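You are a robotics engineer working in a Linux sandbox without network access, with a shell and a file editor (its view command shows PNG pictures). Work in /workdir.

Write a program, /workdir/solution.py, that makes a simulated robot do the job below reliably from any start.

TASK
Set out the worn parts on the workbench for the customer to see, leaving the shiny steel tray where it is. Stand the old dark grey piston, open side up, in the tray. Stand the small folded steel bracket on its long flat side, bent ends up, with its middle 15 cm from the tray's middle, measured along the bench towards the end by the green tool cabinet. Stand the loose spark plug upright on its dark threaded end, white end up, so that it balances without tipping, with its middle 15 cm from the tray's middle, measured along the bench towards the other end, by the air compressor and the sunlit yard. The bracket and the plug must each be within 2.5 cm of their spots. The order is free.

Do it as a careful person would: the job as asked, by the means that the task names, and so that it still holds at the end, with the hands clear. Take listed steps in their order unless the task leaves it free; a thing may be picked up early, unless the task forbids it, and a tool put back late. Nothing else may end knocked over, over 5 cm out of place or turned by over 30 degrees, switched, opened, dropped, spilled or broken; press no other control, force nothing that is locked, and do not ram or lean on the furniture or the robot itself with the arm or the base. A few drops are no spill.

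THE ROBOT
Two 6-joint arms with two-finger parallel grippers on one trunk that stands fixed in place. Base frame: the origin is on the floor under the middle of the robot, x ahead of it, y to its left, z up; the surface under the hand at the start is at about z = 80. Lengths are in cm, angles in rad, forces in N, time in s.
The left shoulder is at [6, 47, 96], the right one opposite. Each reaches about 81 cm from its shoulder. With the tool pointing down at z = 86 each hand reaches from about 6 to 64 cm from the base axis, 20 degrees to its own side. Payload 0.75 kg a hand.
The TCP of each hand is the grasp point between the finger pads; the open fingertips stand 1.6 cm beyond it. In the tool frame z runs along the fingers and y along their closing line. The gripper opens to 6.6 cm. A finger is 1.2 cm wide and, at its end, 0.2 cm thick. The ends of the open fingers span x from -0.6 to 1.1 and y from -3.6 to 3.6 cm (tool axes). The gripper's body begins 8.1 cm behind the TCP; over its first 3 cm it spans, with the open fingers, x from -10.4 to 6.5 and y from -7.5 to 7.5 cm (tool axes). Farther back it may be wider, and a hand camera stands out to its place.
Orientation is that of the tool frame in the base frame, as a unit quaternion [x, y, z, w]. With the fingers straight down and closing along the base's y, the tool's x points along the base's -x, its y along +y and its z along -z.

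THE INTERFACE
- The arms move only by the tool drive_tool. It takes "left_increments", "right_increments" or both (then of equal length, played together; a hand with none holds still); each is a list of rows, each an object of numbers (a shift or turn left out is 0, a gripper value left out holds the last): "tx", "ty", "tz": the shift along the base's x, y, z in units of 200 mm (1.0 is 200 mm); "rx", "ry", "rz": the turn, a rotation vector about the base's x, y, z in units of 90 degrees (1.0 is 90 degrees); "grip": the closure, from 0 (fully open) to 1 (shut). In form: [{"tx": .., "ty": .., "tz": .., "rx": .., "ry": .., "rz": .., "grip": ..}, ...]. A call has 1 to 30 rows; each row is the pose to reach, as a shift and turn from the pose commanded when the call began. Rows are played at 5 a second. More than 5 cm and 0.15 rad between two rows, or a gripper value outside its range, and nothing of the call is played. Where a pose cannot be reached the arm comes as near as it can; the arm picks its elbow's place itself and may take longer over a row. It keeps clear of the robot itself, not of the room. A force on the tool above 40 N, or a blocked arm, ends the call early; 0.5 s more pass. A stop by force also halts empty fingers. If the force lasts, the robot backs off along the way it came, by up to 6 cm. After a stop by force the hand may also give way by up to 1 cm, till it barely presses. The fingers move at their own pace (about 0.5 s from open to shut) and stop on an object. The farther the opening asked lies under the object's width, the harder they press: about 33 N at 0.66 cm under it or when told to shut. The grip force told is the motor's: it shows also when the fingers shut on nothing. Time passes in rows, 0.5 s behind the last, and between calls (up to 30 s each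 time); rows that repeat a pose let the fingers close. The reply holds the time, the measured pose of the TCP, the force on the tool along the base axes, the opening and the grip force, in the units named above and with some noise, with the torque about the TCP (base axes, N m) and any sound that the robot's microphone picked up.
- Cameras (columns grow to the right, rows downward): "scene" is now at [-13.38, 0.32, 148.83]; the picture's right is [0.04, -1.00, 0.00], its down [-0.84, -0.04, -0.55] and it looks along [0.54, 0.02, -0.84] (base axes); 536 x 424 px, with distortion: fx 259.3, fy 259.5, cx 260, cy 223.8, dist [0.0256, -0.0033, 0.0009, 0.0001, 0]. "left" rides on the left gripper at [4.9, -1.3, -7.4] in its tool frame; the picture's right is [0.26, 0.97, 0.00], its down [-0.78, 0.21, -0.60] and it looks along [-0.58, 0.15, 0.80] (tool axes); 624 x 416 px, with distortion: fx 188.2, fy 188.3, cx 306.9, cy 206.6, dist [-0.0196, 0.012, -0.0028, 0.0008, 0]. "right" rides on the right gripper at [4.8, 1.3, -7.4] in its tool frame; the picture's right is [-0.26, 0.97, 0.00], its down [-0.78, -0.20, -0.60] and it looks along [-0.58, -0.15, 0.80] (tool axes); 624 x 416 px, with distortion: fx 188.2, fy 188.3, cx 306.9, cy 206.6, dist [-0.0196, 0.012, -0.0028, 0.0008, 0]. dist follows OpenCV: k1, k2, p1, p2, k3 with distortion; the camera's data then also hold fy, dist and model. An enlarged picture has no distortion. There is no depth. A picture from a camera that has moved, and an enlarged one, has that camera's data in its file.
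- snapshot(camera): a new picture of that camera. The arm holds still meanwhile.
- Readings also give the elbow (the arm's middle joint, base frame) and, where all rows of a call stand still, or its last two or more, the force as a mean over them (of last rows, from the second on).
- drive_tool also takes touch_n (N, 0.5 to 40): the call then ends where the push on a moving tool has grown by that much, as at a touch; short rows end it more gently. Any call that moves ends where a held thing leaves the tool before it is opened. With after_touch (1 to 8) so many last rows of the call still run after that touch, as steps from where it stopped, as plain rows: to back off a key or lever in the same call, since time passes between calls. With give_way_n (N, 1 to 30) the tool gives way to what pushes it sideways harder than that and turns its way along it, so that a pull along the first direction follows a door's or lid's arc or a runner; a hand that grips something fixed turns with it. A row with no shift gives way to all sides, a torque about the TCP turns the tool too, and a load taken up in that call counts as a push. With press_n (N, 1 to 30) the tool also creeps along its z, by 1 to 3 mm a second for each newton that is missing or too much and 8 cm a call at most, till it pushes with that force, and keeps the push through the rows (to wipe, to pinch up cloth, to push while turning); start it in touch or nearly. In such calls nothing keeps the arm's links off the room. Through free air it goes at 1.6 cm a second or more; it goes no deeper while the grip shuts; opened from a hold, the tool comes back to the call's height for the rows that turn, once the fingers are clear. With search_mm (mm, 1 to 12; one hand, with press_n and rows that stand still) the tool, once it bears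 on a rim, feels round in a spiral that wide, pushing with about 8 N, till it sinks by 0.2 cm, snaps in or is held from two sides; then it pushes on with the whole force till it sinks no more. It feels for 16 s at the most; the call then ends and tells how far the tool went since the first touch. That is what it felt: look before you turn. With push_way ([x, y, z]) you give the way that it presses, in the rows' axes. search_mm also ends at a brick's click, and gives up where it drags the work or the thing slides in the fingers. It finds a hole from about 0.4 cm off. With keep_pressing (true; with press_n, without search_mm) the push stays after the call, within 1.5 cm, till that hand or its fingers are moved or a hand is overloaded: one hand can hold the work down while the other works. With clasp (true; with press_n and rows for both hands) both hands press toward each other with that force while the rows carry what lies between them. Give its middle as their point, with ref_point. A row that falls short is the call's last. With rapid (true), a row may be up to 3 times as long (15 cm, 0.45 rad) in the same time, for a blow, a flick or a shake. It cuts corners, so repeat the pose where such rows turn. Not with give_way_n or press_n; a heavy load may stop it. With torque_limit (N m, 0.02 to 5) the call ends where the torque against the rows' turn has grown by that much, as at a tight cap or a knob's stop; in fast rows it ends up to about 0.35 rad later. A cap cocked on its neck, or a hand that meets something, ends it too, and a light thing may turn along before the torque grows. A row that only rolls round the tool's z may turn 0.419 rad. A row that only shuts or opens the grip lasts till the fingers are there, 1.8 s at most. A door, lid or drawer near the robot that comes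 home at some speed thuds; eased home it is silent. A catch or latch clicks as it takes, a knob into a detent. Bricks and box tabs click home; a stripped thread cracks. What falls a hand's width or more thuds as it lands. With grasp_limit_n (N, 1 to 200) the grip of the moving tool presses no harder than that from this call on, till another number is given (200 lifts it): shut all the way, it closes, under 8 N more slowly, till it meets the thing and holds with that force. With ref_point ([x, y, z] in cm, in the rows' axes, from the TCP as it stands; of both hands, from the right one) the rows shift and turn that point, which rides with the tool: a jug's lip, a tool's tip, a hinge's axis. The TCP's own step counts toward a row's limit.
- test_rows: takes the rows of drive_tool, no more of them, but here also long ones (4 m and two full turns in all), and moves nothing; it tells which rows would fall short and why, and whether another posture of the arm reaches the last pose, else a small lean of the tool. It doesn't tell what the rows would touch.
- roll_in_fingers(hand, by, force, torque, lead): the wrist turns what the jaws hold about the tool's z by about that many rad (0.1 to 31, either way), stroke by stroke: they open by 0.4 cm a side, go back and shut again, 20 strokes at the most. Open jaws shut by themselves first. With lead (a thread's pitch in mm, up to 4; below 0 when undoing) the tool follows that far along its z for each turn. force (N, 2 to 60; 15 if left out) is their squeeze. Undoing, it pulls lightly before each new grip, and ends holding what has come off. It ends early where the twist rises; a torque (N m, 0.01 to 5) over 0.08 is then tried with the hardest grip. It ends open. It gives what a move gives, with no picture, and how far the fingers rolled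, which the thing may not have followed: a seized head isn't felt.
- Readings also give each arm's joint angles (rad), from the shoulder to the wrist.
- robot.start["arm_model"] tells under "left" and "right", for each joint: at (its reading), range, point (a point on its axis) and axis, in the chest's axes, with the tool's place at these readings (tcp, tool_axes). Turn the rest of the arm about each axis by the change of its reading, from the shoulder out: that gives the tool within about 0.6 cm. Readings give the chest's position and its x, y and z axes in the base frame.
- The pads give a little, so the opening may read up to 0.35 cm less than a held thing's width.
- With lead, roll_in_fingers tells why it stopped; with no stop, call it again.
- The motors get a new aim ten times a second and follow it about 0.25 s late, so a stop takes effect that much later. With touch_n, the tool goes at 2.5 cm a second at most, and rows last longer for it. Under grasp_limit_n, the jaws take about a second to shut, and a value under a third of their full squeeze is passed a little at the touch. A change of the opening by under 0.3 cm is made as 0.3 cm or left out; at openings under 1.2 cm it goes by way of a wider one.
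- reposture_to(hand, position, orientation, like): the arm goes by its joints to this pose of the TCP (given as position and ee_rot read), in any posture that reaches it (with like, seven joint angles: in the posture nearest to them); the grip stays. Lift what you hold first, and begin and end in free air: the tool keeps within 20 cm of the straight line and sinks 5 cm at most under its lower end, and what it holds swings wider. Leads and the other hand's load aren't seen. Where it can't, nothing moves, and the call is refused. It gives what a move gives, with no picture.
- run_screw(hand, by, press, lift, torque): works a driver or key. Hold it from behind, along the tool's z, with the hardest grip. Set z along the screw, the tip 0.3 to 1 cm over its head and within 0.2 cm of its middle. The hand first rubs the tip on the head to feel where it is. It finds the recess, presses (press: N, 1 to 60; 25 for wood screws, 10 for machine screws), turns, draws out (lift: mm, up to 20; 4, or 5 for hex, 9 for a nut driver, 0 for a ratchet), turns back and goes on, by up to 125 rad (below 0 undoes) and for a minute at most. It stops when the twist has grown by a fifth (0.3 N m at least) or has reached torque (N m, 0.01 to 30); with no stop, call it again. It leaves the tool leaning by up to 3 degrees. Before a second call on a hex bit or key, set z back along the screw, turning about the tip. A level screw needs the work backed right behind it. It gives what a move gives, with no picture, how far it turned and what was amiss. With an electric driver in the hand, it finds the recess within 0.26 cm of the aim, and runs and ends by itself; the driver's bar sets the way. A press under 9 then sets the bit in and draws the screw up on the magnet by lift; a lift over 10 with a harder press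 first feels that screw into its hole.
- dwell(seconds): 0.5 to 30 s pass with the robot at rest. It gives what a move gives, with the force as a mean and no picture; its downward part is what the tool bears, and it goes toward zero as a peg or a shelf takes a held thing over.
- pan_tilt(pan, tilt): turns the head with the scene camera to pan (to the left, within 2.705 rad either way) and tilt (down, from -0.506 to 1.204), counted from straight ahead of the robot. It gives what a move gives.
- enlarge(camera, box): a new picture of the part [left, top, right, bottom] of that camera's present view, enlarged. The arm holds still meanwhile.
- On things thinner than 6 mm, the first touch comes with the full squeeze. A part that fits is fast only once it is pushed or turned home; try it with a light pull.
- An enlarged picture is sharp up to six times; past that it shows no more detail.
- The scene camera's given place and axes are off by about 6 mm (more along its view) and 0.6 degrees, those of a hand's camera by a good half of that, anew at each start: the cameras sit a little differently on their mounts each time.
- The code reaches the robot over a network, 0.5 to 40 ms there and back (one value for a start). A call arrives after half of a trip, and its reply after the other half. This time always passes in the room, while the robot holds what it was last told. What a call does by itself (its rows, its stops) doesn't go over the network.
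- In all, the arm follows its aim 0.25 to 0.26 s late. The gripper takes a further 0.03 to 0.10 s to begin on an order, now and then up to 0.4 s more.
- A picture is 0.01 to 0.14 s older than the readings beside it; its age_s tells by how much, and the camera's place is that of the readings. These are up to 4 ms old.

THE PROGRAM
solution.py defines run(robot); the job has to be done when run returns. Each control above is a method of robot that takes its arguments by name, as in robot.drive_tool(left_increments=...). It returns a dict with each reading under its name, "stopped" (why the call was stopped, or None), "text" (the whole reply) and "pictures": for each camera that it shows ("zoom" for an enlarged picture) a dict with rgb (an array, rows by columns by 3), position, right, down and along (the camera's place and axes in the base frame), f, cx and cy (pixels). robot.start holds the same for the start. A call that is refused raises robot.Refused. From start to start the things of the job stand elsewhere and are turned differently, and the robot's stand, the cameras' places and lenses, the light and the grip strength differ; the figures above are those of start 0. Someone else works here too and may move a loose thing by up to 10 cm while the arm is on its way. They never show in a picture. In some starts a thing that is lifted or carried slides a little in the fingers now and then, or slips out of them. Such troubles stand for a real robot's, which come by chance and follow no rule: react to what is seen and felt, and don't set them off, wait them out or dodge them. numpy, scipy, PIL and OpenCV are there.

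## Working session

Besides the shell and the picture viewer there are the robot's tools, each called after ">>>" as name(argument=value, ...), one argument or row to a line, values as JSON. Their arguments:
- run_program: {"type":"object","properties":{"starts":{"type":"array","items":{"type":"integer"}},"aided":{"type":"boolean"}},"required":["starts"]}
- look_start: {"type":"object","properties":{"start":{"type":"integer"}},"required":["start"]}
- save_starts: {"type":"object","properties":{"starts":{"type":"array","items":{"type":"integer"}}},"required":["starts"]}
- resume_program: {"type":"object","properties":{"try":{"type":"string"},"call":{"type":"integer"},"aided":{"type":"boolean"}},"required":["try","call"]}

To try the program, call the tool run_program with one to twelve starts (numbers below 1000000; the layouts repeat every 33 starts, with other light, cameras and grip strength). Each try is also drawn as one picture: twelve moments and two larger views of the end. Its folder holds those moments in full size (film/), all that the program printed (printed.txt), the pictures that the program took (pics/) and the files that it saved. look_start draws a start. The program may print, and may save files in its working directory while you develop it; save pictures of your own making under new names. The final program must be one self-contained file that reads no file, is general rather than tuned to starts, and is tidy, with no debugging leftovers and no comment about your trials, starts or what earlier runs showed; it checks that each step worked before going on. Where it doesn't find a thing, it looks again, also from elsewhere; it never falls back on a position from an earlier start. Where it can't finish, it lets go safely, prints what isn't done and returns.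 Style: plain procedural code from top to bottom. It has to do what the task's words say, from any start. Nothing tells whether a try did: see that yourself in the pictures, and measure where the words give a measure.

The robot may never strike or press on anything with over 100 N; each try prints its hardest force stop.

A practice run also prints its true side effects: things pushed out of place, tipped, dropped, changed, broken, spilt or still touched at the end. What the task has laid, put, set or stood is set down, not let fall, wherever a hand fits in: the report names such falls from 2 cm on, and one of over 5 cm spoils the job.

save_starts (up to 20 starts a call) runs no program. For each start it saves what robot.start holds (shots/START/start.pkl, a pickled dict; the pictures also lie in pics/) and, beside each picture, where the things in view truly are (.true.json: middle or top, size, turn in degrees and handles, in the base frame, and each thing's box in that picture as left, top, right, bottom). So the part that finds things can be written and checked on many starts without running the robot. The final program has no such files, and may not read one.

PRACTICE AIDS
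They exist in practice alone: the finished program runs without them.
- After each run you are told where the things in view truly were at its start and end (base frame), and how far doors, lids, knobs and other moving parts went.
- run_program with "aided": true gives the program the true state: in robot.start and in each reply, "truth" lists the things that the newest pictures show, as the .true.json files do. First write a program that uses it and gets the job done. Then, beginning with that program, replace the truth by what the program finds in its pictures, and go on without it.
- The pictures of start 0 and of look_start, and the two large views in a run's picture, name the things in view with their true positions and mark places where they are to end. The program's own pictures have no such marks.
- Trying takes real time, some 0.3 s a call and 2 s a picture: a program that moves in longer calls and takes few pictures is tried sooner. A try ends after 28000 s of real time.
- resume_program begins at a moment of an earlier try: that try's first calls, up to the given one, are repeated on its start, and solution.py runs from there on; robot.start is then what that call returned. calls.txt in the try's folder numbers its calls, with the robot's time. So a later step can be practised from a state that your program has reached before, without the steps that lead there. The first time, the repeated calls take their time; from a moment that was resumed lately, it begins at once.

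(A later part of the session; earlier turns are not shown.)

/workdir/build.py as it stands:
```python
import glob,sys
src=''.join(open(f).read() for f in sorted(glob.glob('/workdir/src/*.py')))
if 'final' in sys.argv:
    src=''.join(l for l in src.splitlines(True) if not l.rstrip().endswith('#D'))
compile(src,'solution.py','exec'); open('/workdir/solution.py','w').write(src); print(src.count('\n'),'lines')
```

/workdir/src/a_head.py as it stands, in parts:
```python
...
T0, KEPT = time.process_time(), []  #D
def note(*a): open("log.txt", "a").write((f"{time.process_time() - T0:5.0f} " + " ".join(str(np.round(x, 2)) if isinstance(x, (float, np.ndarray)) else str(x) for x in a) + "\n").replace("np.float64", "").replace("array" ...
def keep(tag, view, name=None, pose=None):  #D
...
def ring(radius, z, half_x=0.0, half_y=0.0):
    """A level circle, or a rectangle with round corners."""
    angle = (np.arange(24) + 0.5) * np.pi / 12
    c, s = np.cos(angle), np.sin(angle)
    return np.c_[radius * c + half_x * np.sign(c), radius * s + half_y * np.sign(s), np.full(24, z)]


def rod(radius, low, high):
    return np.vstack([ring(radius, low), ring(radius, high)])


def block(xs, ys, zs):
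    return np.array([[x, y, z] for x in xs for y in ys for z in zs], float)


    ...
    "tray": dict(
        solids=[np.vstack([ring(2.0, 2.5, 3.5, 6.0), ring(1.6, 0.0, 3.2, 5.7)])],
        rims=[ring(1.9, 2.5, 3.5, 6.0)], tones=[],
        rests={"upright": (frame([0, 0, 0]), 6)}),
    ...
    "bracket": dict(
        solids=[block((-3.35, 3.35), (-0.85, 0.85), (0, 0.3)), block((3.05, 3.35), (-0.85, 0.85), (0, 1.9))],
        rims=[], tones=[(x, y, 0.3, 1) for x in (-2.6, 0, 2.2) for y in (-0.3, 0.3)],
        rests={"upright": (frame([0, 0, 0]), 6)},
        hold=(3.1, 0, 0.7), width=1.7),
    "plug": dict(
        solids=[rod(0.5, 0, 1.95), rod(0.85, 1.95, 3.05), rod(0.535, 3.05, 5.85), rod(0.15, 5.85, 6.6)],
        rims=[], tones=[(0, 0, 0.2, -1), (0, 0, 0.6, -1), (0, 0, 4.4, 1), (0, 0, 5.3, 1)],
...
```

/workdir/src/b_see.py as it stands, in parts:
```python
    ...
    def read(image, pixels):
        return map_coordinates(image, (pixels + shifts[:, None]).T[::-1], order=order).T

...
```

```bash
cd /workdir && python - <<'E'
p='/workdir/src/a_head.py'; s=open(p).read()
s=s.replace("ring(2.0, 2.5, 3.5, 6.0), ring(1.6, 0.0, 3.2, 5.7)","ring(1.95, 2.5, 3.55, 6.0), ring(1.6, 0.0, 3.55, 6.0)").replace("rims=[ring(1.9, 2.5, 3.5, 6.0)]","rims=[ring(1.85, 2.5, 3.55, 6.0)]")
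s=s.replace("block((-3.35, 3.35), (-0.85, 0.85), (0, 0.3)), block((3.05, 3.35), (-0.85, 0.85), (0, 1.9))","block((-3.35, 3.35), (-0.8, 0.8), (0, 0.3)), block((3.17, 3.35), (-0.8, 0.8), (0, 1.8))").replace("hold=(3.1, 0, 0.7), width=1.7","hold=(3.15, 0, 0.7), width=1.6")
s=s.replace("rod(0.5, 0, 1.95), rod(0.85, 1.95, 3.05), rod(0.535, 3.05, 5.85), rod(0.15, 5.85, 6.6)","rod(0.5, 0, 1.92), rod(0.85, 1.92, 3.0), rod(0.53, 3.0, 5.8), rod(0.2, 5.8, 6.6)")
open(p,'w').write(s)
E
sed 's/np.float64//g' runs/008_start0/log.txt | awk '/seen piston \[-0.01/,/lowered/' | cut -c7-140 | grep -v "off"; sed 's/np.float64//g' runs/008_start0/log.txt | grep -B9 -A0 "lowered" | tail -20 | cut -c7-140;  sed 's/np.float64//g' runs/008_start0/log.txt | grep -A8 "seen bracket \[ 0.03\|seen plug \[-0.01" | cut -c7-140
```

```text
  seen piston [-0.01 -0.04  1.98] 0.78
   drive r 1 [ 0.11  0.16 -1.16 -0.81  0.32  0.4 ] -> [37.57  1.78 81.82] w 6.6 F [-10.7, -16.7, 3.8]   []
   drive r 1 [0.2  0.39 0.5  0.   0.   0.  ] -> [37.84  2.28 82.3 ] w 6.6 F [-11.9, -18.6, 1.4]   []
   drive r 1 [-0.07 -0.11  0.02  0.    0.    0.  ] -> [37.87  2.33 82.3 ] w 6.6 F [-2.4, -4.7, 2.6]   []
   drive r 1 [-0.1  -0.16  0.02  0.    0.    0.  ] -> [37.83  2.25 82.23] w 6.6 F [5.1, 8.1, 3.3]   []
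   drive r 1 [-0.06 -0.08  0.09  0.    0.    0.  ] -> [37.74  2.06 82.01] w 6.6 F [6.0, 10.0, 2.2]   []
   drive r 1 [ 0.03  0.11  0.31  0.58 -0.64 -0.11] -> [37.84  2.03 81.98] w 6.6 F [4.5, 5.8, -1.5]   []
   drive r 1 [-0.07  0.14  0.34  0.    0.    0.  ] -> [37.74  2.06 81.95] w 6.6 F [1.0, -1.2, -3.2]   []
   drive r 1 [0.03 0.11 0.37 0.   0.   0.  ] -> [37.61  1.94 81.97] w 6.6 F [-4.3, -8.6, -5.2]   []
   drive r 1 [ 0.16  0.23  0.35  1.35 -0.42  0.02] -> [37.61  2.23 82.03] w 6.6 F [1.7, 4.4, -5.1]   []
   drive r 1 [ 0.16 -0.06  0.29  0.    0.    0.  ] -> [37.67  2.25 82.05] w 6.6 F [0.1, 4.7, -6.3]   []
   drive r 1 [ 0.1  -0.08  0.27  0.    0.    0.  ] -> [37.8   2.17 82.09] w 6.6 F [2.1, 4.6, -7.2]   []
   drive r 1 [-0.03 -0.    0.23  0.    0.    0.  ] -> [37.79  2.12 82.15] w 6.6 F [2.9, 4.9, -8.6]   []
   drive r 1 [-0.02  0.05  0.17  0.    0.    0.  ] -> [37.76  2.03 82.28] w 6.6 F [0.6, 0.7, -8.4]   []
   drive r 1 [ 0.01  0.14  0.04  0.57 -0.64 -0.  ] -> [37.94  2.26 82.52] w 6.6 F [8.1, 11.8, -4.8]   []
  settle 13 [-0.17 -0.09 -0.2  -0.05  0.04 -0.34]
   drive r 5 [0. 0. 0. 0. 0. 0.] -> [37.9   2.35 82.63] w 5.0 F [3.3, 4.9, -1.2]   []
 travel right 11 [37.9   2.35 85.52] [ 50.31 -11.1   88.04]
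   drive r 2 [ 0.   -0.    2.89  0.    0.    0.  ] -> [37.87  2.29 84.95] w 5.0 F [-0.7, -1.2, -9.8]   []
  settle 1 [ 0.03  0.06  0.57  0.42 -0.23  0.05]
   drive r 6 [ -2.58 -10.69   1.32  -8.14   4.92  -4.08] -> [35.51 -7.74 87.61] w 5.0 F [10.0, 15.0, -6.1]   []
   drive r 4 [ 2.2  -5.64 -1.09 -2.43  1.82 -6.4 ] -> [ 37.34 -13.62  86.64] w 5.0 F [4.6, 5.7, -6.8]   []
  locate (132, 153) change [-0.08  0.39 -0.18 -0.18  0.18  0.34]
   drive r 6 [ 9.22  0.95  1.57  5.95 -5.48 -7.59] -> [ 46.51 -12.27  89.29] w 5.0 F [-14.5, -12.1, -2.1]   []
   drive r 2 [ 3.8   1.18 -1.25  1.9  -1.91 -2.26] -> [ 50.31 -11.14  87.91] w 5.0 F [-14.9, -12.8, 0.6]   []
  locate (153, 158) change [-0.07 -0.2   0.29  0.09  0.07 -0.13]
  settle 0 [ 0.14  0.25 -0.15  0.05 -0.24  0.46]
  locate (149, 154) change [ 0.25  0.04 -0.15  0.11 -0.11 -0.15]
   drive r 2 [-0.17  0.18 -3.12  0.    0.    0.  ] -> [ 50.83 -10.99  85.57] w 5.0 F [4.1, 2.9, 5.3]   []
   drive r 1 [-0.52 -0.11 -0.65  0.    0.    0.  ] -> [ 50.28 -11.15  84.59] w 5.0 F [5.9, 3.9, 3.7]   []
   drive r 1 [0.03 0.05 0.33 0.   0.   0.  ] -> [ 50.23 -11.11  84.51] w 5.0 F [-2.0, -2.1, 1.1]   []
   drive r 1 [0.08 0.01 0.41 0.   0.   0.  ] -> [ 50.08 -11.27  84.48] w 5.0 F [-10.5, -8.6, -3.2]   []
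   drive r 1 [0.23 0.17 0.44 0.   0.   0.  ] -> [ 50.27 -11.13  84.95] w 5.0 F [-12.3, -10.9, -3.1]   []
  settle 5 [ 0.04  0.03 -0.03  0.   -0.07  0.66]
  locate (96, 107) change [-0.02 -0.08  0.02  0.    0.09 -0.07]
   drive r 1 [ 0.16  0.11 -1.03  0.    0.    0.  ] -> [ 50.31 -11.09  84.6 ] w 5.0 F [-13.4, -11.2, 1.9]   []
   drive r 1 [-0.   -0.01 -0.69  0.    0.    0.  ] -> [ 50.47 -10.97  84.06] w 5.0 F [-4.9, -4.5, 4.3]   []
   drive r 1 [-0.16 -0.13 -0.15  0.    0.    0.  ] -> [ 50.5  -10.91  83.96] w 5.0 F [4.6, 4.7, 4.4]   []
   drive r 1 [-0.19 -0.19 -0.05  0.    0.    0.  ] -> [ 50.22 -11.16  83.44] w 5.0 F [7.3, 5.8, 1.9]   []
   drive r 1 [0.09 0.06 0.47 0.   0.   0.  ] -> [ 50.11 -11.26  83.38] w 5.0 F [-8.6, -6.9, -3.0]   []
   drive r 1 [0.2  0.16 0.53 0.   0.   0.  ] -> [ 50.21 -11.22  83.68] w 5.0 F [-10.2, -9.8, -3.5]   []
   drive r 1 [0.1  0.12 0.23 0.   0.   0.  ] -> [ 50.37 -11.09  84.08] w 5.0 F [-12.3, -10.6, -2.9]   []
  settle 7 [-0.06 -0.01 -0.17  0.13 -0.26  0.76]
   drive r 1 [ 0.   0.  -0.5  0.   0.   0. ] -> [ 50.4  -11.05  84.12] w 5.0 F [-8.2, -7.5, 1.8]   []
   drive r 1 [ 0.   0.  -0.5  0.   0.   0. ] -> [ 50.55 -10.88  84.1 ] w 5.0 F [-1.4, -1.9, 4.5]   []
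   drive r 1 [ 0.   0.  -0.5  0.   0.   0. ] -> [ 50.63 -10.77  83.78] w 5.0 F [1.9, 1.3, 5.0]   []
   drive r 1 [ 0.   0.  -0.5  0.   0.   0. ] -> [ 50.64 -10.78  83.29] w 5.0 F [3.0, 2.9, 4.9]   []
   drive r 1 [ 0.    0.   -0.38  0.    0.    0.  ] -> [ 50.65 -10.76  83.  ] w 5.0 F [0.7, 0.4, 4.7]   []
   drive r 1 [ 0.   0.  -0.2  0.   0.   0. ] -> [ 50.71 -10.71  82.99] w 5.0 F [3.2, 4.1, 7.6]   []
   drive r 1 [ 0.   0.  -0.2  0.   0.   0. ] -> [ 50.75 -10.69  82.99] w 5.0 F [1.7, 1.1, 9.9]   []
  lowered [-0.44 -0.41 -0.08 -0.89  0.8   0.57]
   drive l 1 [-0.04  0.12 -0.46  0.    0.    0.  ] -> [47.61  5.8  82.85] w 1.7 F [8.7, -10.6, 3.1]   []
  settle 2 [-0.04  0.1  -0.12  0.01  0.05 -0.25]
   drive l 1 [ 0.   0.  -0.5  0.   0.   0. ] -> [47.58  5.83 82.52] w 1.7 F [8.7, -8.7, 3.7]   []
   drive l 1 [ 0.   0.  -0.5  0.   0.   0. ] -> [47.66  5.74 82.33] w 1.7 F [1.9, -0.9, 4.6]   []
   drive l 1 [ 0.   0.  -0.5  0.   0.   0. ] -> [47.71  5.72 81.97] w 1.7 F [4.0, -5.5, 5.8]   []
   drive l 1 [ 0.    0.   -0.24  0.    0.    0.  ] -> [47.66  5.78 81.71] w 1.7 F [0.5, -2.0, 6.8]   []
   drive l 1 [ 0.   0.  -0.2  0.   0.   0. ] -> [47.68  5.77 81.71] w 1.7 F [-1.3, 0.7, 7.6]   []
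   drive l 1 [ 0.   0.  -0.2  0.   0.   0. ] -> [47.71  5.73 81.73] w 1.7 F [-4.9, 4.0, 8.7]   []
  lowered [-0.14  0.17  0.    0.47  0.61 -0.19]

  locate (80, 85) change [-0.    0.01  0.01 -0.04  0.1   0.1 ]
  measure [ 0.02 -0.03  0.02] [0.3 0.3] [0.35 0.45]
  measure [ 0.02 -0.04  0.02] [-11.15   0.56] [0.35 0.45]
  measure [ 0.02 -0.03  0.02] [11.79  0.02] [0.35 0.45]
  plug at [ 49.77 -26.29  80.57] tilt [ 0.93 -0.18]
   drive r 1 [ 0.   0.  -0.5  0.   0.   0. ] -> [ 49.79 -26.81  85.66] w 0.88 F [-14.4, -0.2, 4.5]   []
   drive r 1 [ 0.    0.   -0.28  0.    0.    0.  ] -> [ 49.74 -26.79  85.49] w 0.88 F [-13.2, 0.1, 7.0]   []
   drive r 1 [ 0.   0.  -0.2  0.   0.   0. ] -> [ 49.87 -26.77  85.47] w 0.88 F [-15.9, -0.6, 8.8]   []
   drive r 1 [ 0.   0.  -0.2  0.   0.   0. ] -> [ 49.92 -26.78  85.47] w 0.88 F [-12.1, 0.0, 9.9]   []
  lowered [-0.04 -0.09 -0.09 -0.44 -0.99 -0.14]
  seen bracket [ 0.03 -0.19 -0.64] 0.54
   drive l 1 [-0.12 -0.1  -1.17  0.    0.    0.  ] -> [26.74 14.49 81.87] w 4.11 F [2.3, -3.9, 6.4]   []
   drive l 1 [-0.09 -0.05 -0.02  0.67  0.38 -0.05] -> [26.47 14.63 81.66] w 4.08 F [-6.1, 11.0, 2.2]   []
   drive l 1 [ 0.18 -0.19  0.19  0.    0.    0.  ] -> [26.56 14.51 81.67] w 4.11 F [-8.1, 12.7, 2.0]   []
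   drive l 1 [ 0.09 -0.07  0.18  0.    0.    0.  ] -> [26.56 14.46 81.75] w 4.11 F [-8.3, 10.5, 0.0]   []
   drive l 1 [ 0.09 -0.02  0.1  -0.53 -0.69 -0.07] -> [26.65 14.45 81.74] w 4.11 F [-2.9, 4.7, 2.4]   []
  settle 5 [-0.   -0.01  0.11 -0.54 -0.36  0.08]
   drive l 5 [0. 0. 0. 0. 0. 0.] -> [26.72 14.43 81.76] w 1.7 F [-0.4, 1.9, 2.5]   []
 travel left 13 [26.72 14.43 84.34] [47.56  5.9  84.45]

  seen plug [-0.01 -0.    0.04] 0.65
   drive r 1 [ 0.02 -0.   -1.43  0.    0.    0.  ] -> [ 37.48 -16.44  81.65] w 3.5 F [4.2, 1.4, 5.3]   []
  settle 1 [ 0.03 -0.01  0.03 -0.25  0.41 -0.38]
   drive r 5 [0. 0. 0. 0. 0. 0.] -> [ 37.47 -16.44  81.6 ] w 0.88 F [4.3, 2.2, 7.7]   []
 travel right 30 [ 37.47 -16.44  84.19] [ 49.91 -27.04  88.07]
   drive r 2 [0.   0.   2.59 0.   0.   0.  ] -> [ 36.78 -16.91  82.05] w 0.88 F [-1.2, -1.9, -8.6]   []
   drive r 1 [0.69 0.47 2.14 0.   0.   0.  ] -> [ 37.51 -16.37  84.15] w 0.88 F [-1.1, -1.6, -9.1]   []
  settle 2 [-0.04 -0.07  0.04  1.35 -2.33 -0.03]
   drive r 3 [-0.96 -1.13  0.05 12.1   1.64  8.46] -> [ 36.73 -17.21  84.64] w 0.88 F [18.0, 11.5, -5.4]   []
```

```bash
cd /workdir && python build.py && cat > lg.sh <<'E'
#!/bin/bash
# lg.sh run [pattern]: compact log
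sed 's/np.float64//g' /workdir/runs/$1/log.txt | grep -v "   drive\|   off\|settle 0\|expected" | cut -c7-${2:-200}
E
chmod +x lg.sh
```

```text
843 lines
```

>>> run_program(
  starts=[1,3,6,7,8,10,18,24],
)

```text
start 1: the program ran to its end; ended at 220 s after 223 calls; force stops 0; side effects: none; picture: runs/009_start1/film.png
truly, at the start (base frame, cm): old piston middle [31.3, 6.2, 81.8], turned 171.0 degrees; bolt dish top [55.0, 2.4, 80.4], turned -90.0 degrees; steel bracket middle [37.0, 8.5, 81.0], turned -90.0 degrees; workbench top [78.0, 17.5, 80.0], turned -90.0 degrees; old spark plug middle [41.4, -13.0, 80.8], turned -90.0 degrees; parts tray middle [55.0, 2.4, 81.2], turned -90.0 degrees; right bench drawer middle [43.9, -7.5, 67.0], slid to 0.0 (shut 0.0, open 34.0)
truly, at the end (base frame, cm): old piston middle [54.7, 2.3, 82.2], turned 133.0 degrees; bolt dish top [55.0, 2.4, 80.4], turned -90.0 degrees; steel bracket middle [54.8, 17.4, 81.0], turned -60.0 degrees; workbench top [78.0, 17.5, 80.0], turned -90.0 degrees; old spark plug middle [54.9, -12.4, 83.3], turned 61.0 degrees
truly, parts that move: right bench drawer slides from 0 (shut) to 340 (open) mm: 0 at the start, 0 to 0 on the way, 0 at the end; left bench drawer slides from 0 (shut) to 340 (open) mm: 0 at the start, 0 to 0 on the way, 0 at the end

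start 3: the program ran to its end; ended at 235 s after 234 calls; force stops 0; side effects: none; picture: runs/009_start3/film.png
truly, at the start (base frame, cm): old piston middle [31.0, 0.9, 81.8], turned -86.0 degrees; bolt dish top [60.5, 4.0, 80.4], turned -90.0 degrees; steel bracket middle [29.3, 17.5, 81.0], turned -90.0 degrees; workbench top [73.0, 22.5, 80.0], turned -90.0 degrees; old spark plug middle [36.4, -8.0, 80.8], turned -90.0 degrees; spark plug middle [65.0, 52.0, 91.2], turned -90.0 degrees; parts tray middle [60.5, 4.0, 81.2], turned -90.0 degrees; right bench drawer middle [38.9, -2.5, 67.0], slid to 0.0 (shut 0.0, open 34.0); left bench drawer middle [38.9, 50.5, 67.0], slid to 0.0 (shut 0.0, open 34.0)
truly, at the end (base frame, cm): old piston middle [58.5, 4.3, 82.2], turned -88.0 degrees; bolt dish top [60.1, 4.3, 80.4], turned -91.0 degrees; steel bracket middle [60.4, 19.0, 81.0], turned -29.0 degrees; workbench top [73.0, 22.5, 80.0], turned -90.0 degrees; old spark plug middle [60.3, -10.4, 83.3], turned 41.0 degrees
truly, parts that move: right bench drawer slides from 0 (shut) to 340 (open) mm: 0 at the start, 0 to 0 on the way, 0 at the end; left bench drawer slides from 0 (shut) to 340 (open) mm: 0 at the start, 0 to 0 on the way, 0 at the end
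the piston is not where it was seen
the piston slipped out of the fingers
the plug could not be made out in the fingers

start 6: the program ran to its end; ended at 208 s after 206 calls; force stops 0; side effects: none; picture: runs/009_start6/film.png
truly, at the start (base frame, cm): old piston middle [38.6, -7.8, 81.8], turned 4.0 degrees; bolt dish top [57.9, 5.6, 80.4], turned -90.0 degrees; steel bracket middle [29.4, 13.5, 81.0], turned -90.0 degrees; workbench top [78.0, 17.5, 80.0], turned -90.0 degrees; old spark plug middle [41.4, -13.0, 80.8], turned -90.0 degrees; parts tray middle [57.9, 5.6, 81.2], turned -90.0 degrees; right bench drawer middle [43.9, -7.5, 67.0], slid to 0.0 (shut 0.0, open 34.0)
truly, at the end (base frame, cm): old piston middle [57.6, 5.6, 82.2], turned 23.0 degrees; bolt dish top [57.9, 5.6, 80.4], turned -90.0 degrees; steel bracket middle [58.0, 20.6, 81.0], turned -46.0 degrees; workbench top [78.0, 17.5, 80.0], turned -90.0 degrees; old spark plug middle [57.8, -9.6, 83.3], turned 43.0 degrees
truly, parts that move: right bench drawer slides from 0 (shut) to 340 (open) mm: 0 at the start, 0 to 0 on the way, 0 at the end; left bench drawer slides from 0 (shut) to 340 (open) mm: 0 at the start, 0 to 0 on the way, 0 at the end

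start 7: the program ran to its end; ended at 318 s after 310 calls; force stops 0; side effects: none; picture: runs/009_start7/film.png
truly, at the start (base frame, cm): old piston middle [47.0, -11.9, 81.8], turned -153.0 degrees; bolt dish top [61.5, -9.5, 80.4], turned -90.0 degrees; steel bracket middle [36.4, 8.3, 81.0], turned -90.0 degrees; workbench top [73.0, 7.5, 80.0], turned -90.0 degrees; old spark plug middle [36.4, -23.0, 80.8], turned -90.0 degrees; parts tray middle [61.5, -9.5, 81.2], turned -90.0 degrees; right bench drawer middle [38.9, -17.5, 67.0], slid to 0.0 (shut 0.0, open 34.0); left bench drawer middle [38.9, 35.5, 67.0], slid to 0.0 (shut 0.0, open 34.0); scouring pad middle [80.0, -30.0, 81.0]
truly, at the end (base frame, cm): old piston middle [61.7, -9.6, 82.2], turned 162.0 degrees; bolt dish top [61.5, -9.5, 80.4], turned -90.0 degrees; steel bracket middle [61.2, 5.5, 81.0], turned -45.0 degrees; workbench top [73.0, 7.5, 80.0], turned -90.0 degrees; old spark plug middle [61.6, -24.4, 83.3], turned 44.0 degrees; left bench drawer middle [38.9, 35.5, 67.0], slid to 0.0 (shut 0.0, open 34.0)
truly, parts that move: right bench drawer slides from 0 (shut) to 340 (open) mm: 0 at the start, 0 to 0 on the way, 0 at the end; left bench drawer slides from 0 (shut) to 340 (open) mm: 0 at the start, 0 to 0 on the way, 0 at the end
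the piston slipped out of the fingers
the piston is not where it was seen
the piston slipped out of the fingers

start 8: the program ran to its end; ended at 198 s after 188 calls; force stops 0; side effects: none; picture: runs/009_start8/film.png
truly, at the start (base frame, cm): old piston middle [27.5, 12.0, 81.8], turned -98.0 degrees; bolt dish top [48.0, 5.0, 80.4], turned -90.0 degrees; steel bracket middle [39.8, 15.2, 81.0], turned -90.0 degrees; workbench top [73.0, 17.5, 80.0], turned -90.0 degrees; old spark plug middle [36.4, -13.0, 80.8], turned -90.0 degrees; parts tray middle [48.0, 5.0, 81.2], turned -90.0 degrees; right bench drawer middle [38.9, -7.5, 67.0], slid to 0.0 (shut 0.0, open 34.0); spark plug middle [65.0, 47.0, 91.2], turned -90.0 degrees; left bench drawer middle [38.9, 45.5, 67.0], slid to 0.0 (shut 0.0, open 34.0)
truly, at the end (base frame, cm): old piston middle [48.0, 4.9, 82.2], turned -130.0 degrees; bolt dish top [48.0, 5.0, 80.4], turned -90.0 degrees; steel bracket middle [48.0, 20.1, 81.0], turned -75.0 degrees; workbench top [73.0, 17.5, 80.0], turned -90.0 degrees; old spark plug middle [48.1, -10.0, 83.3], turned 59.0 degrees; left bench drawer middle [38.9, 45.5, 67.0], slid to 0.0 (shut 0.0, open 34.0)
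truly, parts that move: right bench drawer slides from 0 (shut) to 340 (open) mm: 0 at the start, 0 to 0 on the way, 0 at the end; left bench drawer slides from 0 (shut) to 340 (open) mm: 0 at the start, 0 to 0 on the way, 0 at the end

start 10: the program ran to its end; ended at 284 s after 295 calls; force stops 0; side effects: none; picture: runs/009_start10/film.png
truly, at the start (base frame, cm): old piston middle [34.2, 0.0, 81.8], turned -116.0 degrees; bolt dish top [53.8, -1.7, 80.4], turned -90.0 degrees; steel bracket middle [43.8, 8.7, 81.0], turned -90.0 degrees; workbench top [78.0, 22.5, 80.0], turned -90.0 degrees; old spark plug middle [41.4, -8.0, 80.8], turned -90.0 degrees; parts tray middle [53.8, -1.7, 81.2], turned -90.0 degrees; right bench drawer middle [43.9, -2.5, 67.0], slid to 0.0 (shut 0.0, open 34.0)
truly, at the end (base frame, cm): old piston middle [53.6, -1.4, 82.2], turned -86.0 degrees; bolt dish top [53.8, -1.8, 80.4], turned -90.0 degrees; steel bracket middle [53.4, 13.7, 81.0], turned -60.0 degrees; workbench top [78.0, 22.5, 80.0], turned -90.0 degrees; old spark plug middle [53.8, -16.9, 83.3], turned 58.0 degrees
truly, parts that move: right bench drawer slides from 0 (shut) to 340 (open) mm: 0 at the start, 0 to 0 on the way, 0 at the end; left bench drawer slides from 0 (shut) to 340 (open) mm: 0 at the start, 0 to 0 on the way, 0 at the end

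start 18: the program ran to its end; ended at 567 s after 598 calls; force stops 9, the hardest at 45 N; side effects: none; picture: runs/009_start18/film.png
truly, at the start (base frame, cm): old piston middle [39.9, -6.7, 81.8], turned -153.0 degrees; bolt dish top [63.2, -5.5, 80.4], turned -90.0 degrees; steel bracket middle [40.2, 9.4, 81.0], turned -90.0 degrees; workbench top [73.0, 12.5, 80.0], turned -90.0 degrees; old spark plug middle [36.4, -18.0, 80.8], turned -90.0 degrees; right bench drawer middle [38.9, -12.5, 67.0], slid to 0.0 (shut 0.0, open 34.0); parts tray middle [63.2, -5.5, 81.2], turned -90.0 degrees
truly, at the end (base frame, cm): old piston middle [63.1, -5.5, 82.2], turned -163.0 degrees; bolt dish top [63.2, -5.5, 80.4], turned -90.0 degrees; steel bracket middle [63.2, 9.2, 81.0], turned -44.0 degrees; workbench top [73.0, 12.5, 80.0], turned -90.0 degrees; old spark plug middle [36.3, -18.5, 80.8], turned -90.0 degrees; right bench drawer middle [38.9, -12.5, 67.0], slid to 0.0 (shut 0.0, open 34.0); parts tray middle [63.2, -5.5, 81.2], turned -90.0 degrees; scouring pad middle [80.0, -25.0, 81.0]; left bench drawer middle [38.9, 40.5, 67.0], slid to 0.0 (shut 0.0, open 34.0)
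truly, parts that move: right bench drawer slides from 0 (shut) to 340 (open) mm: 0 at the start, 0 to 0 on the way, 0 at the end; left bench drawer slides from 0 (shut) to 340 (open) mm: 0 at the start, 0 to 0 on the way, 0 at the end
the piston is not where it was seen
the piston is not where it was seen
the right arm was stopped: stopped in row 1 (right hand): the force on the tool passed its limit at 40 N (the readings are from after the stop); the commanded pose is now the measured one
the right arm was stopped: stopped in row 1 (right hand): the force on the tool passed its limit at 40 N (the readings are from after the stop); the commanded pose is now the measured one
the right arm was stopped: stopped in row 1 (right hand): the force on the tool passed its limit at 40 N (the readings are from after the stop); the commanded pose is now the measured one
the right arm was stopped: stopped in row 1 (right hand): the force on the tool passed its limit at 40 N (the readings are from after the stop); the commanded pose is now the measured one
the right arm was stopped: stopped in row 1 (right hand): the force on the tool passed its limit at 40 N (the readings are from after the stop); the commanded pose is now the measured one
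the right arm was stopped: stopped in row 1 (right hand): the force on the tool passed its limit at 40 N (the readings are from after the stop); the commanded pose is now the measured one
the right arm was stopped: stopped in row 1 (right hand): the force on the tool passed its limit at 40 N (the readings are from after the stop); the commanded pose is now the measured one
the right arm was stopped: stopped in row 1 (right hand): the force on the tool passed its limit at 45 N (the readings are from after the stop); the commanded pose is now the measured one
the right arm was stopped: stopped in row 1 (right hand): the force on the tool passed its limit at 40 N (the readings are from after the stop); the commanded pose is now the measured one
Not done: plug

start 24: the program ran to its end; ended at 262 s after 257 calls; force stops 0; side effects: none; picture: runs/009_start24/film.png
truly, at the start (base frame, cm): old piston middle [32.9, 12.5, 81.8], turned 107.0 degrees; bolt dish top [63.1, 5.8, 80.4], turned -90.0 degrees; steel bracket middle [34.1, 21.7, 81.0], turned -90.0 degrees; workbench top [73.0, 22.5, 80.0], turned -90.0 degrees; old spark plug middle [36.4, -8.0, 80.8], turned -90.0 degrees; parts tray middle [63.1, 5.8, 81.2], turned -90.0 degrees; right bench drawer middle [38.9, -2.5, 67.0], slid to 0.0 (shut 0.0, open 34.0); spark plug middle [65.0, 52.0, 91.2], turned -90.0 degrees; left bench drawer middle [38.9, 50.5, 67.0], slid to 0.0 (shut 0.0, open 34.0)
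truly, at the end (base frame, cm): old piston middle [62.9, 5.8, 82.2], turned 81.0 degrees; bolt dish top [63.1, 5.8, 80.4], turned -90.0 degrees; steel bracket middle [63.3, 20.7, 81.0], turned -29.0 degrees; workbench top [73.0, 22.5, 80.0], turned -90.0 degrees; old spark plug middle [63.1, -9.4, 83.3], turned 47.0 degrees
truly, parts that move: right bench drawer slides from 0 (shut) to 340 (open) mm: 0 at the start, 0 to 0 on the way, 0 at the end; left bench drawer slides from 0 (shut) to 340 (open) mm: 0 at the start, 0 to 0 on the way, 0 at the end
the hand could not tell where it is
```

```bash
cd /workdir && sed 's/np.float64//g' runs/009_start18/log.txt | awk '/PLAN plug/{c++} c==1' | cut -c7-170 | grep -v "   off" | head -36; ./lg.sh 009_start18 170 | grep -B7 -A12 "piston is not" | grep -v "settle\|travel" | cut -c1-330
```

```text
PLAN plug right up [ 64.63 -21.32  60.  ] lean 30.0 60.0
 travel right 25 [ 21.93 -42.05 108.02] [ 39.27 -19.07  85.82]
  settle 0 [-0.  0.  0. -0.  0.  0.]
   drive r 6 [ 1.22  4.62 -6.43 -3.28 16.29 -0.01] -> [ 23.03 -37.56 102.37] w 6.57 F [-2.5, -2.9, 1.8]   []
   drive r 6 [ 3.32  4.99 -6.5  -5.01 12.5  -4.75] -> [ 26.16 -32.77  95.58] w 6.57 F [-10.5, -6.7, 0.2]   []
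   drive r 6 [ 5.61  6.25 -6.   -2.95  3.52 -6.49] -> [ 31.7  -26.62  89.59] w 6.57 F [-11.0, -8.7, 1.7]   []
   drive r 6 [ 7.57  7.55 -3.77  1.44 -2.67 -7.92] -> [ 39.47 -19.    85.63] w 6.57 F [-15.1, -11.2, 2.2]   []
  settle 0 [-0.2  -0.07  0.19  0.37 -0.29  0.21]
   drive r 5 [0. 0. 0. 0. 0. 0.] -> [ 39.61 -18.89  85.53] w 3.47 F [-5.6, -3.9, 2.0]   []
  locate (325, 345) change [-0.26 -1.05 -0.23 -3.51 -0.69 -0.89]
  seen plug [ 0.03 -0.04  0.04] 0.67
   drive r 1 [-0.1   0.81 -0.97  3.65  0.72  1.22] -> [ 39.38 -18.95  84.74] w 3.47 F [4.2, 2.6, 5.1]   []
   drive r 1 [-0.08 -0.16 -0.46  0.    0.    0.  ] -> [ 39.27 -18.97  84.33] w 3.47 F [2.7, 1.9, 5.8]   []
  settle 2 [ 0.03 -0.14 -0.05 -0.23  0.59  0.02]
  locate (265, 299) change [-0.05  0.02 -0.05 -0.01  0.26  0.14]
  seen plug [-0.01  0.   -0.16] 0.68
   drive r 1 [-0.   -0.14 -1.4   0.    0.    0.  ] -> [ 39.11 -19.06  82.86] w 3.47 F [3.2, 1.9, 5.8]   []
  settle 1 [ 0.18 -0.05 -0.03 -0.22  0.33 -0.27]
  locate (202, 224) change [-0.02  0.02  0.02  0.07 -0.    0.1 ]
  seen plug [-0.    0.    0.09] 0.68
   drive r 1 [ 0.14 -0.04 -1.21  0.    0.    0.  ] -> [ 39.09 -19.03  81.88] w 3.5 F [1.1, 1.9, 10.9]   []
   drive r 1 [ 0.19 -0.09 -0.24  0.    0.    0.  ] -> [ 39.1  -19.03  81.88] w 3.5 F [-8.6, -3.2, 11.8]   []
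   drive r 1 [ 0.18 -0.09 -0.24  0.    0.    0.  ] -> [ 39.12 -19.04  81.87] w 3.5 F [-18.6, -9.3, 15.5]   []
   drive r 1 [ 0.16 -0.08 -0.23  0.    0.    0.  ] -> [ 39.13 -19.04  81.87] w 3.5 F [-19.6, -9.7, 18.0]   []
   drive r 1 [ 0.15 -0.08 -0.23  0.    0.    0.  ] -> [ 39.17 -19.02  81.88] w 3.53 F [-22.8, -11.8, 22.7]   []
   drive r 1 [ 0.11 -0.1  -0.24 -0.68 -0.4  -0.04] -> [ 39.19 -19.02  81.86] w 3.53 F [-21.9, -11.3, 24.3]   []
   drive r 1 [ 0.09 -0.1  -0.22  0.    0.    0.  ] -> [ 39.2  -19.01  81.86] w 3.53 F [-25.6, -12.3, 26.7]   []
   drive r 1 [ 0.08 -0.11 -0.22 -0.37 -0.63  0.22] -> [ 39.16 -19.02  81.89] w 3.53 F [2.9, 1.1, 3.4]  stopped in row 1 (right hand): the force on the tool passed i
SETBACK the right arm was stopped: stopped in row 1 (right hand): the force on the tool passed its limit at 40 N (the readings are from after the stop); the command
   drive r 5 [0. 0. 0. 0. 0. 0.] -> [ 39.17 -18.97  81.92] w 6.6 F [-4.0, -1.8, -0.1]   []
 travel right 24 [ 39.17 -18.97  86.75] [ 22. -42. 108.]
   drive r 2 [0.   0.   4.83 0.   0.   0.  ] -> [ 38.93 -19.15  85.24] w 6.6 F [-1.5, -0.6, -8.3]   []
   drive r 1 [0.24 0.18 1.51 0.   0.   0.  ] -> [ 39.18 -19.    86.67] w 6.6 F [0.3, 0.2, -8.5]   []
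  settle 2 [-0.01  0.03  0.08  0.92 -1.43 -0.07]
   drive r 7 [-7.74 -7.7   4.06  0.03  0.92  7.96] -> [ 31.97 -26.18  92.02] w 6.6 F [14.7, 10.1, -1.9]   []
   drive r 6 [-6.   -6.77  4.46  2.26 -4.56  6.98] -> [ 26.21 -32.76  96.84] w 6.6 F [12.4, 8.2, -1.7]   []
survey {'tray': ('up', [64.49, -6.32, 0.6], (0.81)), 'piston': ('up', [40.58, -7.51, -23.22], (0.83)), 'bracket': ('up', [40.99, 8.83, 90.37], (0.83)), 'plug': ('ly
PLAN piston right up [64.49 -6.32  0.  ] lean 50.0 50.0
 calibrate right [-0.14 -0.17  0.23] [-0.16 -0.66  0.15  0.59]
  locate (239, 242) change [ 0.91 -0.08  0.88 -0.71 -2.49  1.31]
  seen piston [ 0.18 -0.11  5.73] 0.37
SETBACK the piston is not where it was seen
search piston [('u', [62.9, 39.4, 6.5], (0.43)), ('l', [63.4, 3.6, 271.3], (0.57)), ('l', [64.5, 39.3, 287.1], (0.47)), ('l', [61.6, 44.8, 90.0], (0.5)), ('l', [61.
survey {'tray': ('up', [64.49, -6.32, 0.61], (0.81)), 'piston': ('lying', [39.89, -7.46, 349.91], (0.82)), 'bracket': ('up', [40.99, 8.83, 90.35], (0.83)), 'plug': 
PLAN piston right lying [ 32.  -6. 330.] lean 10.0 10.0
  locate (397, 426) change [ 0.   -0.6  -0.47 -2.33  0.54 -0.55]
  seen piston [ 0.56 -0.13 19.2 ] 0.62
  locate (309, 348) change [-0.07 -0.06 -0.18 -0.9   0.97  0.18]
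  seen piston [-0.31  0.1  -7.76] 0.61
  locate (165, 193) change [ 0.03  0.11 -0.02  0.42 -0.36  0.29]
--
survey {'tray': ('up', [64.49, -6.32, 0.58], (0.81)), 'piston': ('lying', [31.57, -6.21, 352.52], (0.71)), 'bracket': ('up', [40.99, 8.81, 90.35], (0.83)), 'plug': 
PLAN piston right up [64.49 -6.32 15.  ] lean 35.0 55.0
  locate (383, 398) change [-0.32 -0.25 -0.38 -2.95  1.01 -0.12]
  seen piston [  0.61  -0.2  -62.94] 0.37
SETBACK the piston is not where it was seen
search piston [('l', [64.5, 39.4, 287.2], (0.47)), ('l', [61.6, 44.8, 88.8], (0.49)), ('l', [61.4, 45.0, 97.9], (0.52)), ('l', [31.6, -6.2, 350.1], (0.71)), ('u', [
survey {'tray': ('up', [64.49, -6.32, 0.6], (0.8)), 'piston': ('up', [32.25, -6.21, 10.3], (0.85)), 'bracket': ('up', [40.99, 8.82, 90.33], (0.83)), 'plug': ('lying
PLAN piston right up [64.49 -6.32 30.  ] lean 50.0 50.0
  locate (199, 238) change [ 0.02  0.79  0.82  0.67 -0.21  4.23]
  seen piston [ 0.06 -0.11 -1.63] 0.65
  locate (117, 151) change [ 0.06  0.1  -0.03  0.06  0.08 -0.11]
  seen piston [0.03 0.06 7.48] 0.8
  locate (58, 84) change [-0.03  0.01  0.02  0.24  0.23  0.38]
```

```bash
cd /workdir && for r in 3 7 24; do echo == $r; sed 's/np.float64//g' runs/009_start$r/log.txt | grep -v "   off\|expected" | grep -B9 "SETBACK" | cut -c7-230; done
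```

```text
== 3
 travel left 18 [32.97 27.12 87.81] [32.11  0.93 89.67]
  settle 0 [ 0.  0.  0.  0. -0.  0.]
   drive l 6 [  1.82  -4.59  -0.78  13.68 -12.31   1.28] -> [34.99 22.38 87.09] w 6.59 F [-7.7, 10.0, 1.3]   []
   drive l 6 [  0.27  -9.2    1.11   1.19 -20.27  -2.51] -> [35.31 13.27 88.  ] w 6.59 F [-5.8, 13.2, 1.1]   []
   drive l 10 [ -3.2  -12.34   1.67 -12.46 -16.88  -6.58] -> [32.31  1.2  89.48] w 6.59 F [-3.3, 14.9, 1.9]   []
  settle 0 [-0.2  -0.27  0.19 -0.43  0.16 -0.71]
   drive l 5 [0. 0. 0. 0. 0. 0.] -> [32.33  1.06 89.43] w 6.59 F [-2.8, 13.6, 2.7]   []
  locate (203, 256) change [ 1.46  0.45  0.29  1.77 -1.64  0.03]
  seen piston [ 0.15  0.06 -2.08] 0.37
SETBACK the piston is not where it was seen

  locate (80, 80) change [ 0.25 -0.04 -0.03 -0.18 -0.34 -0.08]
   drive l 2 [-0.27  0.17 -3.07  0.    0.    0.  ] -> [62.78  3.55 85.82] w 4.68 F [2.6, -3.6, 7.6]   []
   drive l 1 [-0.37  0.27 -1.    0.    0.    0.  ] -> [62.78  3.59 85.77] w 4.68 F [16.1, -16.4, 8.3]   []
   drive l 1 [-0.37  0.23 -0.95  1.74  1.77  1.04] -> [62.55  3.82 85.72] w 4.68 F [-10.1, 11.7, 10.2]   []
   drive l 1 [-0.14 -0.   -0.9   0.    0.    0.  ] -> [62.59  3.83 85.67] w 4.68 F [5.7, -4.4, 15.0]   []
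   drive l 1 [-0.18 -0.01 -0.85  0.92  1.2  -0.33] -> [62.55  3.78 85.65] w 4.68 F [-10.3, 13.4, 16.6]   []
   drive l 1 [-0.14  0.04 -0.83  0.    0.    0.  ] -> [62.71  3.76 85.54] w 4.66 F [5.3, -2.5, 22.0]   []
   drive l 1 [-0.3   0.06 -0.72  0.51  1.56  0.35] -> [62.69  3.79 85.49] w 4.66 F [-10.8, 16.5, 23.2]   []
   drive l 1 [-0.28  0.03 -0.67  0.    0.    0.  ] -> [62.52  3.88 84.79] w 4.41 F [6.5, -2.0, 22.9]   []
SETBACK the piston slipped out of the fingers

  plug at [ 62.43 -11.24  82.49] tilt [-0.92 -0.3 ]
   drive r 1 [-0.61  0.5  -0.98  0.    0.    0.  ] -> [ 61.87 -11.59  87.72] w 0.91 F [5.7, 2.0, 4.7]   []
   drive r 1 [-0.49 -0.18 -0.87 -0.68  1.82 -0.03] -> [ 61.54 -11.71  86.82] w 0.91 F [2.8, 1.9, 3.5]   []
  settle 2 [-0.16 -0.06  0.03 -0.22  0.33  0.2 ]
  locate (77, 85) change [ 0.06  0.07  0.03  0.14 -0.36 -0.03]
  measure [-0.05 -0.05  0.01] [-0.37 -0.73] [0.43 0.25]
  measure [ 0.03 -0.03  0.86] [-16.68   5.75] [0.28 0.29]
  measure [0.18 0.24 0.01] [ 6.44 -0.35] [0.4  0.22]
  plug at [ 61.93 -10.93  81.4 ] tilt [-1.42  0.03]
SETBACK the plug could not be made out in the fingers
== 7
  seen piston [ 0.01  0.01 22.05] 0.84
   drive r 1 [ 0.1   0.01 -1.05  0.    0.    0.  ] -> [ 46.73 -12.57  82.44] w 6.61 F [1.7, 3.5, 5.4]   []
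  settle 1 [ 0.01 -0.   -0.06 -0.64  0.07 -0.05]
   drive r 5 [0. 0. 0. 0. 0. 0.] -> [ 46.76 -12.61  82.38] w 5.1 F [-2.6, -3.5, 5.2]   []
 travel right 14 [ 46.76 -12.61  85.18] [61.3  -9.94 87.75]
   drive r 2 [-0.   0.   2.8  0.   0.   0. ] -> [ 46.27 -13.17  82.5 ] w 5.1 F [-1.9, -2.2, -8.7]   []
   drive r 2 [0.49 0.56 2.68 0.   0.   0.  ] -> [ 46.77 -12.56  84.97] w 5.19 F [-1.2, -0.6, -9.2]   []
  settle 2 [-0.01 -0.05  0.21  2.57 -1.77 -0.13]
   drive r 3 [ 2.61 -0.03  0.88  1.6   2.2   7.7 ] -> [ 49.37 -12.42  86.63] w 0.0 F [-5.6, -7.1, -1.6]  stopped in row 3 (right hand): the held thing left the tool; the commanded pose is now the measured one []
SETBACK the piston slipped out of the fingers

  settle 0 [-0. -0.  0. -0.  0. -0.]
   drive r 6 [  4.     4.28  -6.6  -10.96  -0.58  -5.02] -> [ 25.68 -37.98 101.82] w 6.61 F [0.5, -1.4, 6.1]   []
   drive r 6 [ 6.22  5.71 -7.11 -7.55 -6.81 -8.06] -> [ 31.65 -32.62  94.39] w 6.61 F [-7.7, -7.3, -0.7]   []
   drive r 6 [  7.8    8.75  -3.4    3.06 -14.5   -7.49] -> [ 39.4  -24.05  90.8 ] w 6.61 F [-8.4, -10.3, 0.4]   []
   drive r 7 [  8.24  11.56  -1.31  14.01 -14.92  -6.79] -> [ 47.77 -12.41  89.18] w 6.61 F [-12.0, -14.1, 0.9]   []
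  settle 0 [-0.13 -0.08  0.31  0.22 -0.15  0.21]
   drive r 5 [0. 0. 0. 0. 0. 0.] -> [ 47.8  -12.32  89.24] w 6.61 F [-10.6, -13.7, 0.6]   []
  locate (292, 299) change [ 0.08 -0.    0.04 -0.02 -0.22  0.45]
  seen piston [-1.7   0.82 10.68] 0.14
SETBACK the piston is not where it was seen

   drive r 1 [-0.05  0.24  0.28  0.    0.    0.  ] -> [44.52 -5.33 82.39] w 6.61 F [-11.6, -17.0, 2.2]   []
   drive r 1 [-0.2   0.06 -0.01  0.    0.    0.  ] -> [44.39 -5.19 82.4 ] w 6.61 F [-11.1, -17.8, 1.8]   []
  settle 4 [-0.07 -0.08 -0.02  0.41 -0.14  0.43]
   drive r 5 [0. 0. 0. 0. 0. 0.] -> [44.35 -5.16 82.38] w 5.08 F [-2.1, -4.3, 2.8]   []
 travel right 11 [44.35 -5.16 85.55] [61.35 -9.85 88.53]
   drive r 2 [-0.    0.    3.17  0.    0.    0.  ] -> [43.94 -5.6  82.83] w 5.05 F [-0.9, -1.1, -9.6]   []
   drive r 2 [0.41 0.44 2.72 0.   0.   0.  ] -> [44.4  -4.84 85.73] w 5.16 F [-1.2, -1.6, -8.3]   []
  settle 2 [-0.05 -0.32 -0.18  1.83 -1.44 -0.16]
   drive r 6 [  0.75 -10.84  -0.18  -5.97   7.74   1.73] -> [44.63 -5.05 86.6 ] w 0.0 F [-12.3, -18.5, 0.1]  stopped in row 1 (right hand): the held thing left the tool; the commanded pose is now the measured one []
SETBACK the piston slipped out of the fingers
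== 24
  settle 2 [-0.04 -0.04  0.18  0.59  0.12  0.43]
  locate (125, 179) change [-0.02 -0.02 -0.03  0.15  0.15  0.4 ]
  seen piston [0.27 0.05 5.36] 0.69
   drive l 2 [ 0.33  0.02 -3.29  0.    0.    0.  ] -> [33.96 11.8  83.74] w 6.59 F [0.2, -2.5, 5.2]   []
  settle 1 [-0.16  0.03 -0.07  0.7   0.01  0.03]
  locate FAILED
  locate FAILED
  locate FAILED
  locate FAILED
SETBACK the hand could not tell where it is
```

```bash
cd /workdir && sed 's/np.float64//g' runs/009_start3/log.txt | awk '/PLAN piston/{c++} c==2' | cut -c7-150 | grep -v "   off" | sed -n '1,1p;10,48p'; ls runs/009_start3/k0* runs/009_start3/k1[0-5]*; grep -n "drive" runs/009_start7/calls.txt | sed -n 20,24p | cut -c1-400; cat runs/009_start7/printed.txt | head
```

```text
PLAN piston left up [ 62.14   3.88 345.  ] lean 50.0 50.0
   drive l 5 [0. 0. 0. 0. 0. 0.] -> [32.24  0.68 89.27] w 6.59 F [-2.4, 13.1, 3.1]   []
  locate (195, 245) change [-0.   -0.04 -0.07  0.09 -0.04  0.12]
  seen piston [ 0.06 -0.03 -0.88] 0.7
   drive l 1 [-0.13  0.27 -2.1   0.    0.    0.  ] -> [32.17  0.66 87.45] w 6.59 F [0.2, -2.9, 5.3]   []
   drive l 1 [-0.01  0.23 -0.39  0.    0.    0.  ] -> [32.15  0.82 87.05] w 6.59 F [0.0, -3.1, 4.6]   []
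  settle 2 [ 0.01  0.07  0.01  0.62  0.63 -0.29]
  locate (137, 167) change [ 0.07  0.03  0.02 -0.08 -0.12 -0.1 ]
  seen piston [ 0.39  0.1  -3.72] 0.68
   drive l 2 [ 0.3   0.16 -3.37  0.    0.    0.  ] -> [32.3   1.1  83.75] w 6.59 F [0.4, -3.2, 5.4]   []
   drive l 1 [ 0.25 -0.1  -0.08  0.    0.    0.  ] -> [32.49  1.3  83.24] w 6.59 F [-4.3, 13.7, 5.5]   []
   drive l 1 [ 0.06 -0.3   0.43  0.    0.    0.  ] -> [32.58  0.82 83.61] w 6.59 F [-2.6, 15.1, 3.8]   []
  settle 3 [-0.03  0.18  0.06  0.31  0.75  0.39]
  locate (42, 67) change [ 0.03  0.04 -0.04 -0.1   0.21 -0.37]
  seen piston [0.08 0.2  7.29] 0.8
   drive l 1 [-0.07  0.12 -1.05  0.46  0.54  0.65] -> [32.54  1.04 82.62] w 6.59 F [-3.4, 14.9, 4.0]   []
   drive l 1 [ 0.01 -0.04 -0.15  0.    0.    0.  ] -> [32.6   0.98 82.42] w 6.59 F [-4.3, 15.0, 5.4]   []
  settle 2 [-0.05  0.02  0.05 -0.03  0.02  0.06]
   drive l 5 [0. 0. 0. 0. 0. 0.] -> [32.65  0.89 82.44] w 4.9 F [-3.5, 14.6, 5.3]   []
 travel left 17 [32.65  0.89 85.31] [62.41  3.82 88.13]
   drive l 2 [-0.   -0.    2.87  0.    0.    0.  ] -> [32.56  1.36 82.96] w 4.9 F [0.9, 1.9, -9.7]   []
   drive l 1 [ 0.09 -0.47  2.35  0.    0.    0.  ] -> [32.74  0.65 85.34] w 4.9 F [0.7, 2.2, -9.7]   []
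  settle 2 [-0.09  0.24 -0.03 -2.51 -0.52  0.01]
   drive l 3 [ 4.68  1.99  0.06  0.84  3.17 -0.27] -> [37.07  2.82 85.61] w 4.9 F [-0.6, -1.8, -8.5]   []
   drive l 3 [ 5.3   0.98 -0.24  1.33  2.48 -1.53] -> [42.57  3.41 87.3 ] w 4.9 F [-7.7, 14.3, 1.3]   []
  locate (166, 194) change [-0.03 -0.02 -0.11  0.52  0.42  0.54]
   drive l 3 [ 5.12  1.   -1.71  1.56  1.33 -2.77] -> [47.67  4.38 85.37] w 4.94 F [-9.4, 14.4, 2.3]   []
   drive l 3 [ 5.86  0.05  2.33 -1.54 -0.88 -2.43] -> [53.46  4.44 87.48] w 4.69 F [-13.7, 16.0, 2.3]   []
  locate (137, 145) change [ 0.26 -0.12 -0.07  0.07  0.66  0.14]
   drive l 3 [ 6.3  -0.26  0.73 -2.78 -4.98 -3.47] -> [60.04  3.98 88.11] w 4.69 F [-13.5, 14.0, 2.3]   []
   drive l 1 [ 2.36 -0.16  0.03 -1.35 -2.74 -1.  ] -> [62.34  3.8  88.02] w 4.69 F [-16.1, 17.3, 2.7]   []
  locate (85, 85) change [ 0.   -0.06 -0.07  0.13  0.73 -0.22]
  settle 0 [ 0.03  0.07  0.23  0.12 -0.98  0.31]
  locate (80, 80) change [ 0.25 -0.04 -0.03 -0.18 -0.34 -0.08]
   drive l 2 [-0.27  0.17 -3.07  0.    0.    0.  ] -> [62.78  3.55 85.82] w 4.68 F [2.6, -3.6, 7.6]   []
   drive l 1 [-0.37  0.27 -1.    0.    0.    0.  ] -> [62.78  3.59 85.77] w 4.68 F [16.1, -16.4, 8.3]   []
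   drive l 1 [-0.37  0.23 -0.95  1.74  1.77  1.04] -> [62.55  3.82 85.72] w 4.68 F [-10.1, 11.7, 10.2]   []
   drive l 1 [-0.14 -0.   -0.9   0.    0.    0.  ] -> [62.59  3.83 85.67] w 4.68 F [5.7, -4.4, 15.0]   []
   drive l 1 [-0.18 -0.01 -0.85  0.92  1.2  -0.33] -> [62.55  3.78 85.65] w 4.68 F [-10.3, 13.4, 16.6]   []
   drive l 1 [-0.14  0.04 -0.83  0.    0.    0.  ] -> [62.71  3.76 85.54] w 4.66 F [5.3, -2.5, 22.0]   []
runs/009_start3/k01_survey_tray.png
runs/009_start3/k02_survey_piston.png
runs/009_start3/k03_survey_bracket.png
runs/009_start3/k04_survey_plug.png
runs/009_start3/k05_take_piston.png
runs/009_start3/k06_survey_tray.png
runs/009_start3/k07_survey_piston.png
runs/009_start3/k08_survey_bracket.png
runs/009_start3/k09_survey_plug.png
runs/009_start3/k10_take_piston.png
runs/009_start3/k11_take_piston.png
runs/009_start3/k12_take_piston.png
runs/009_start3/k13_survey_tray.png
runs/009_start3/k14_survey_piston.png
runs/009_start3/k15_survey_bracket.png
35:35 59.1 s drive_tool
36:36 60.1 s drive_tool
37:37 61.8 s drive_tool
38:38 63.7 s drive_tool
39:39 64.7 s drive_tool
the piston slipped out of the fingers
the piston is not where it was seen
the piston slipped out of the fingers
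```

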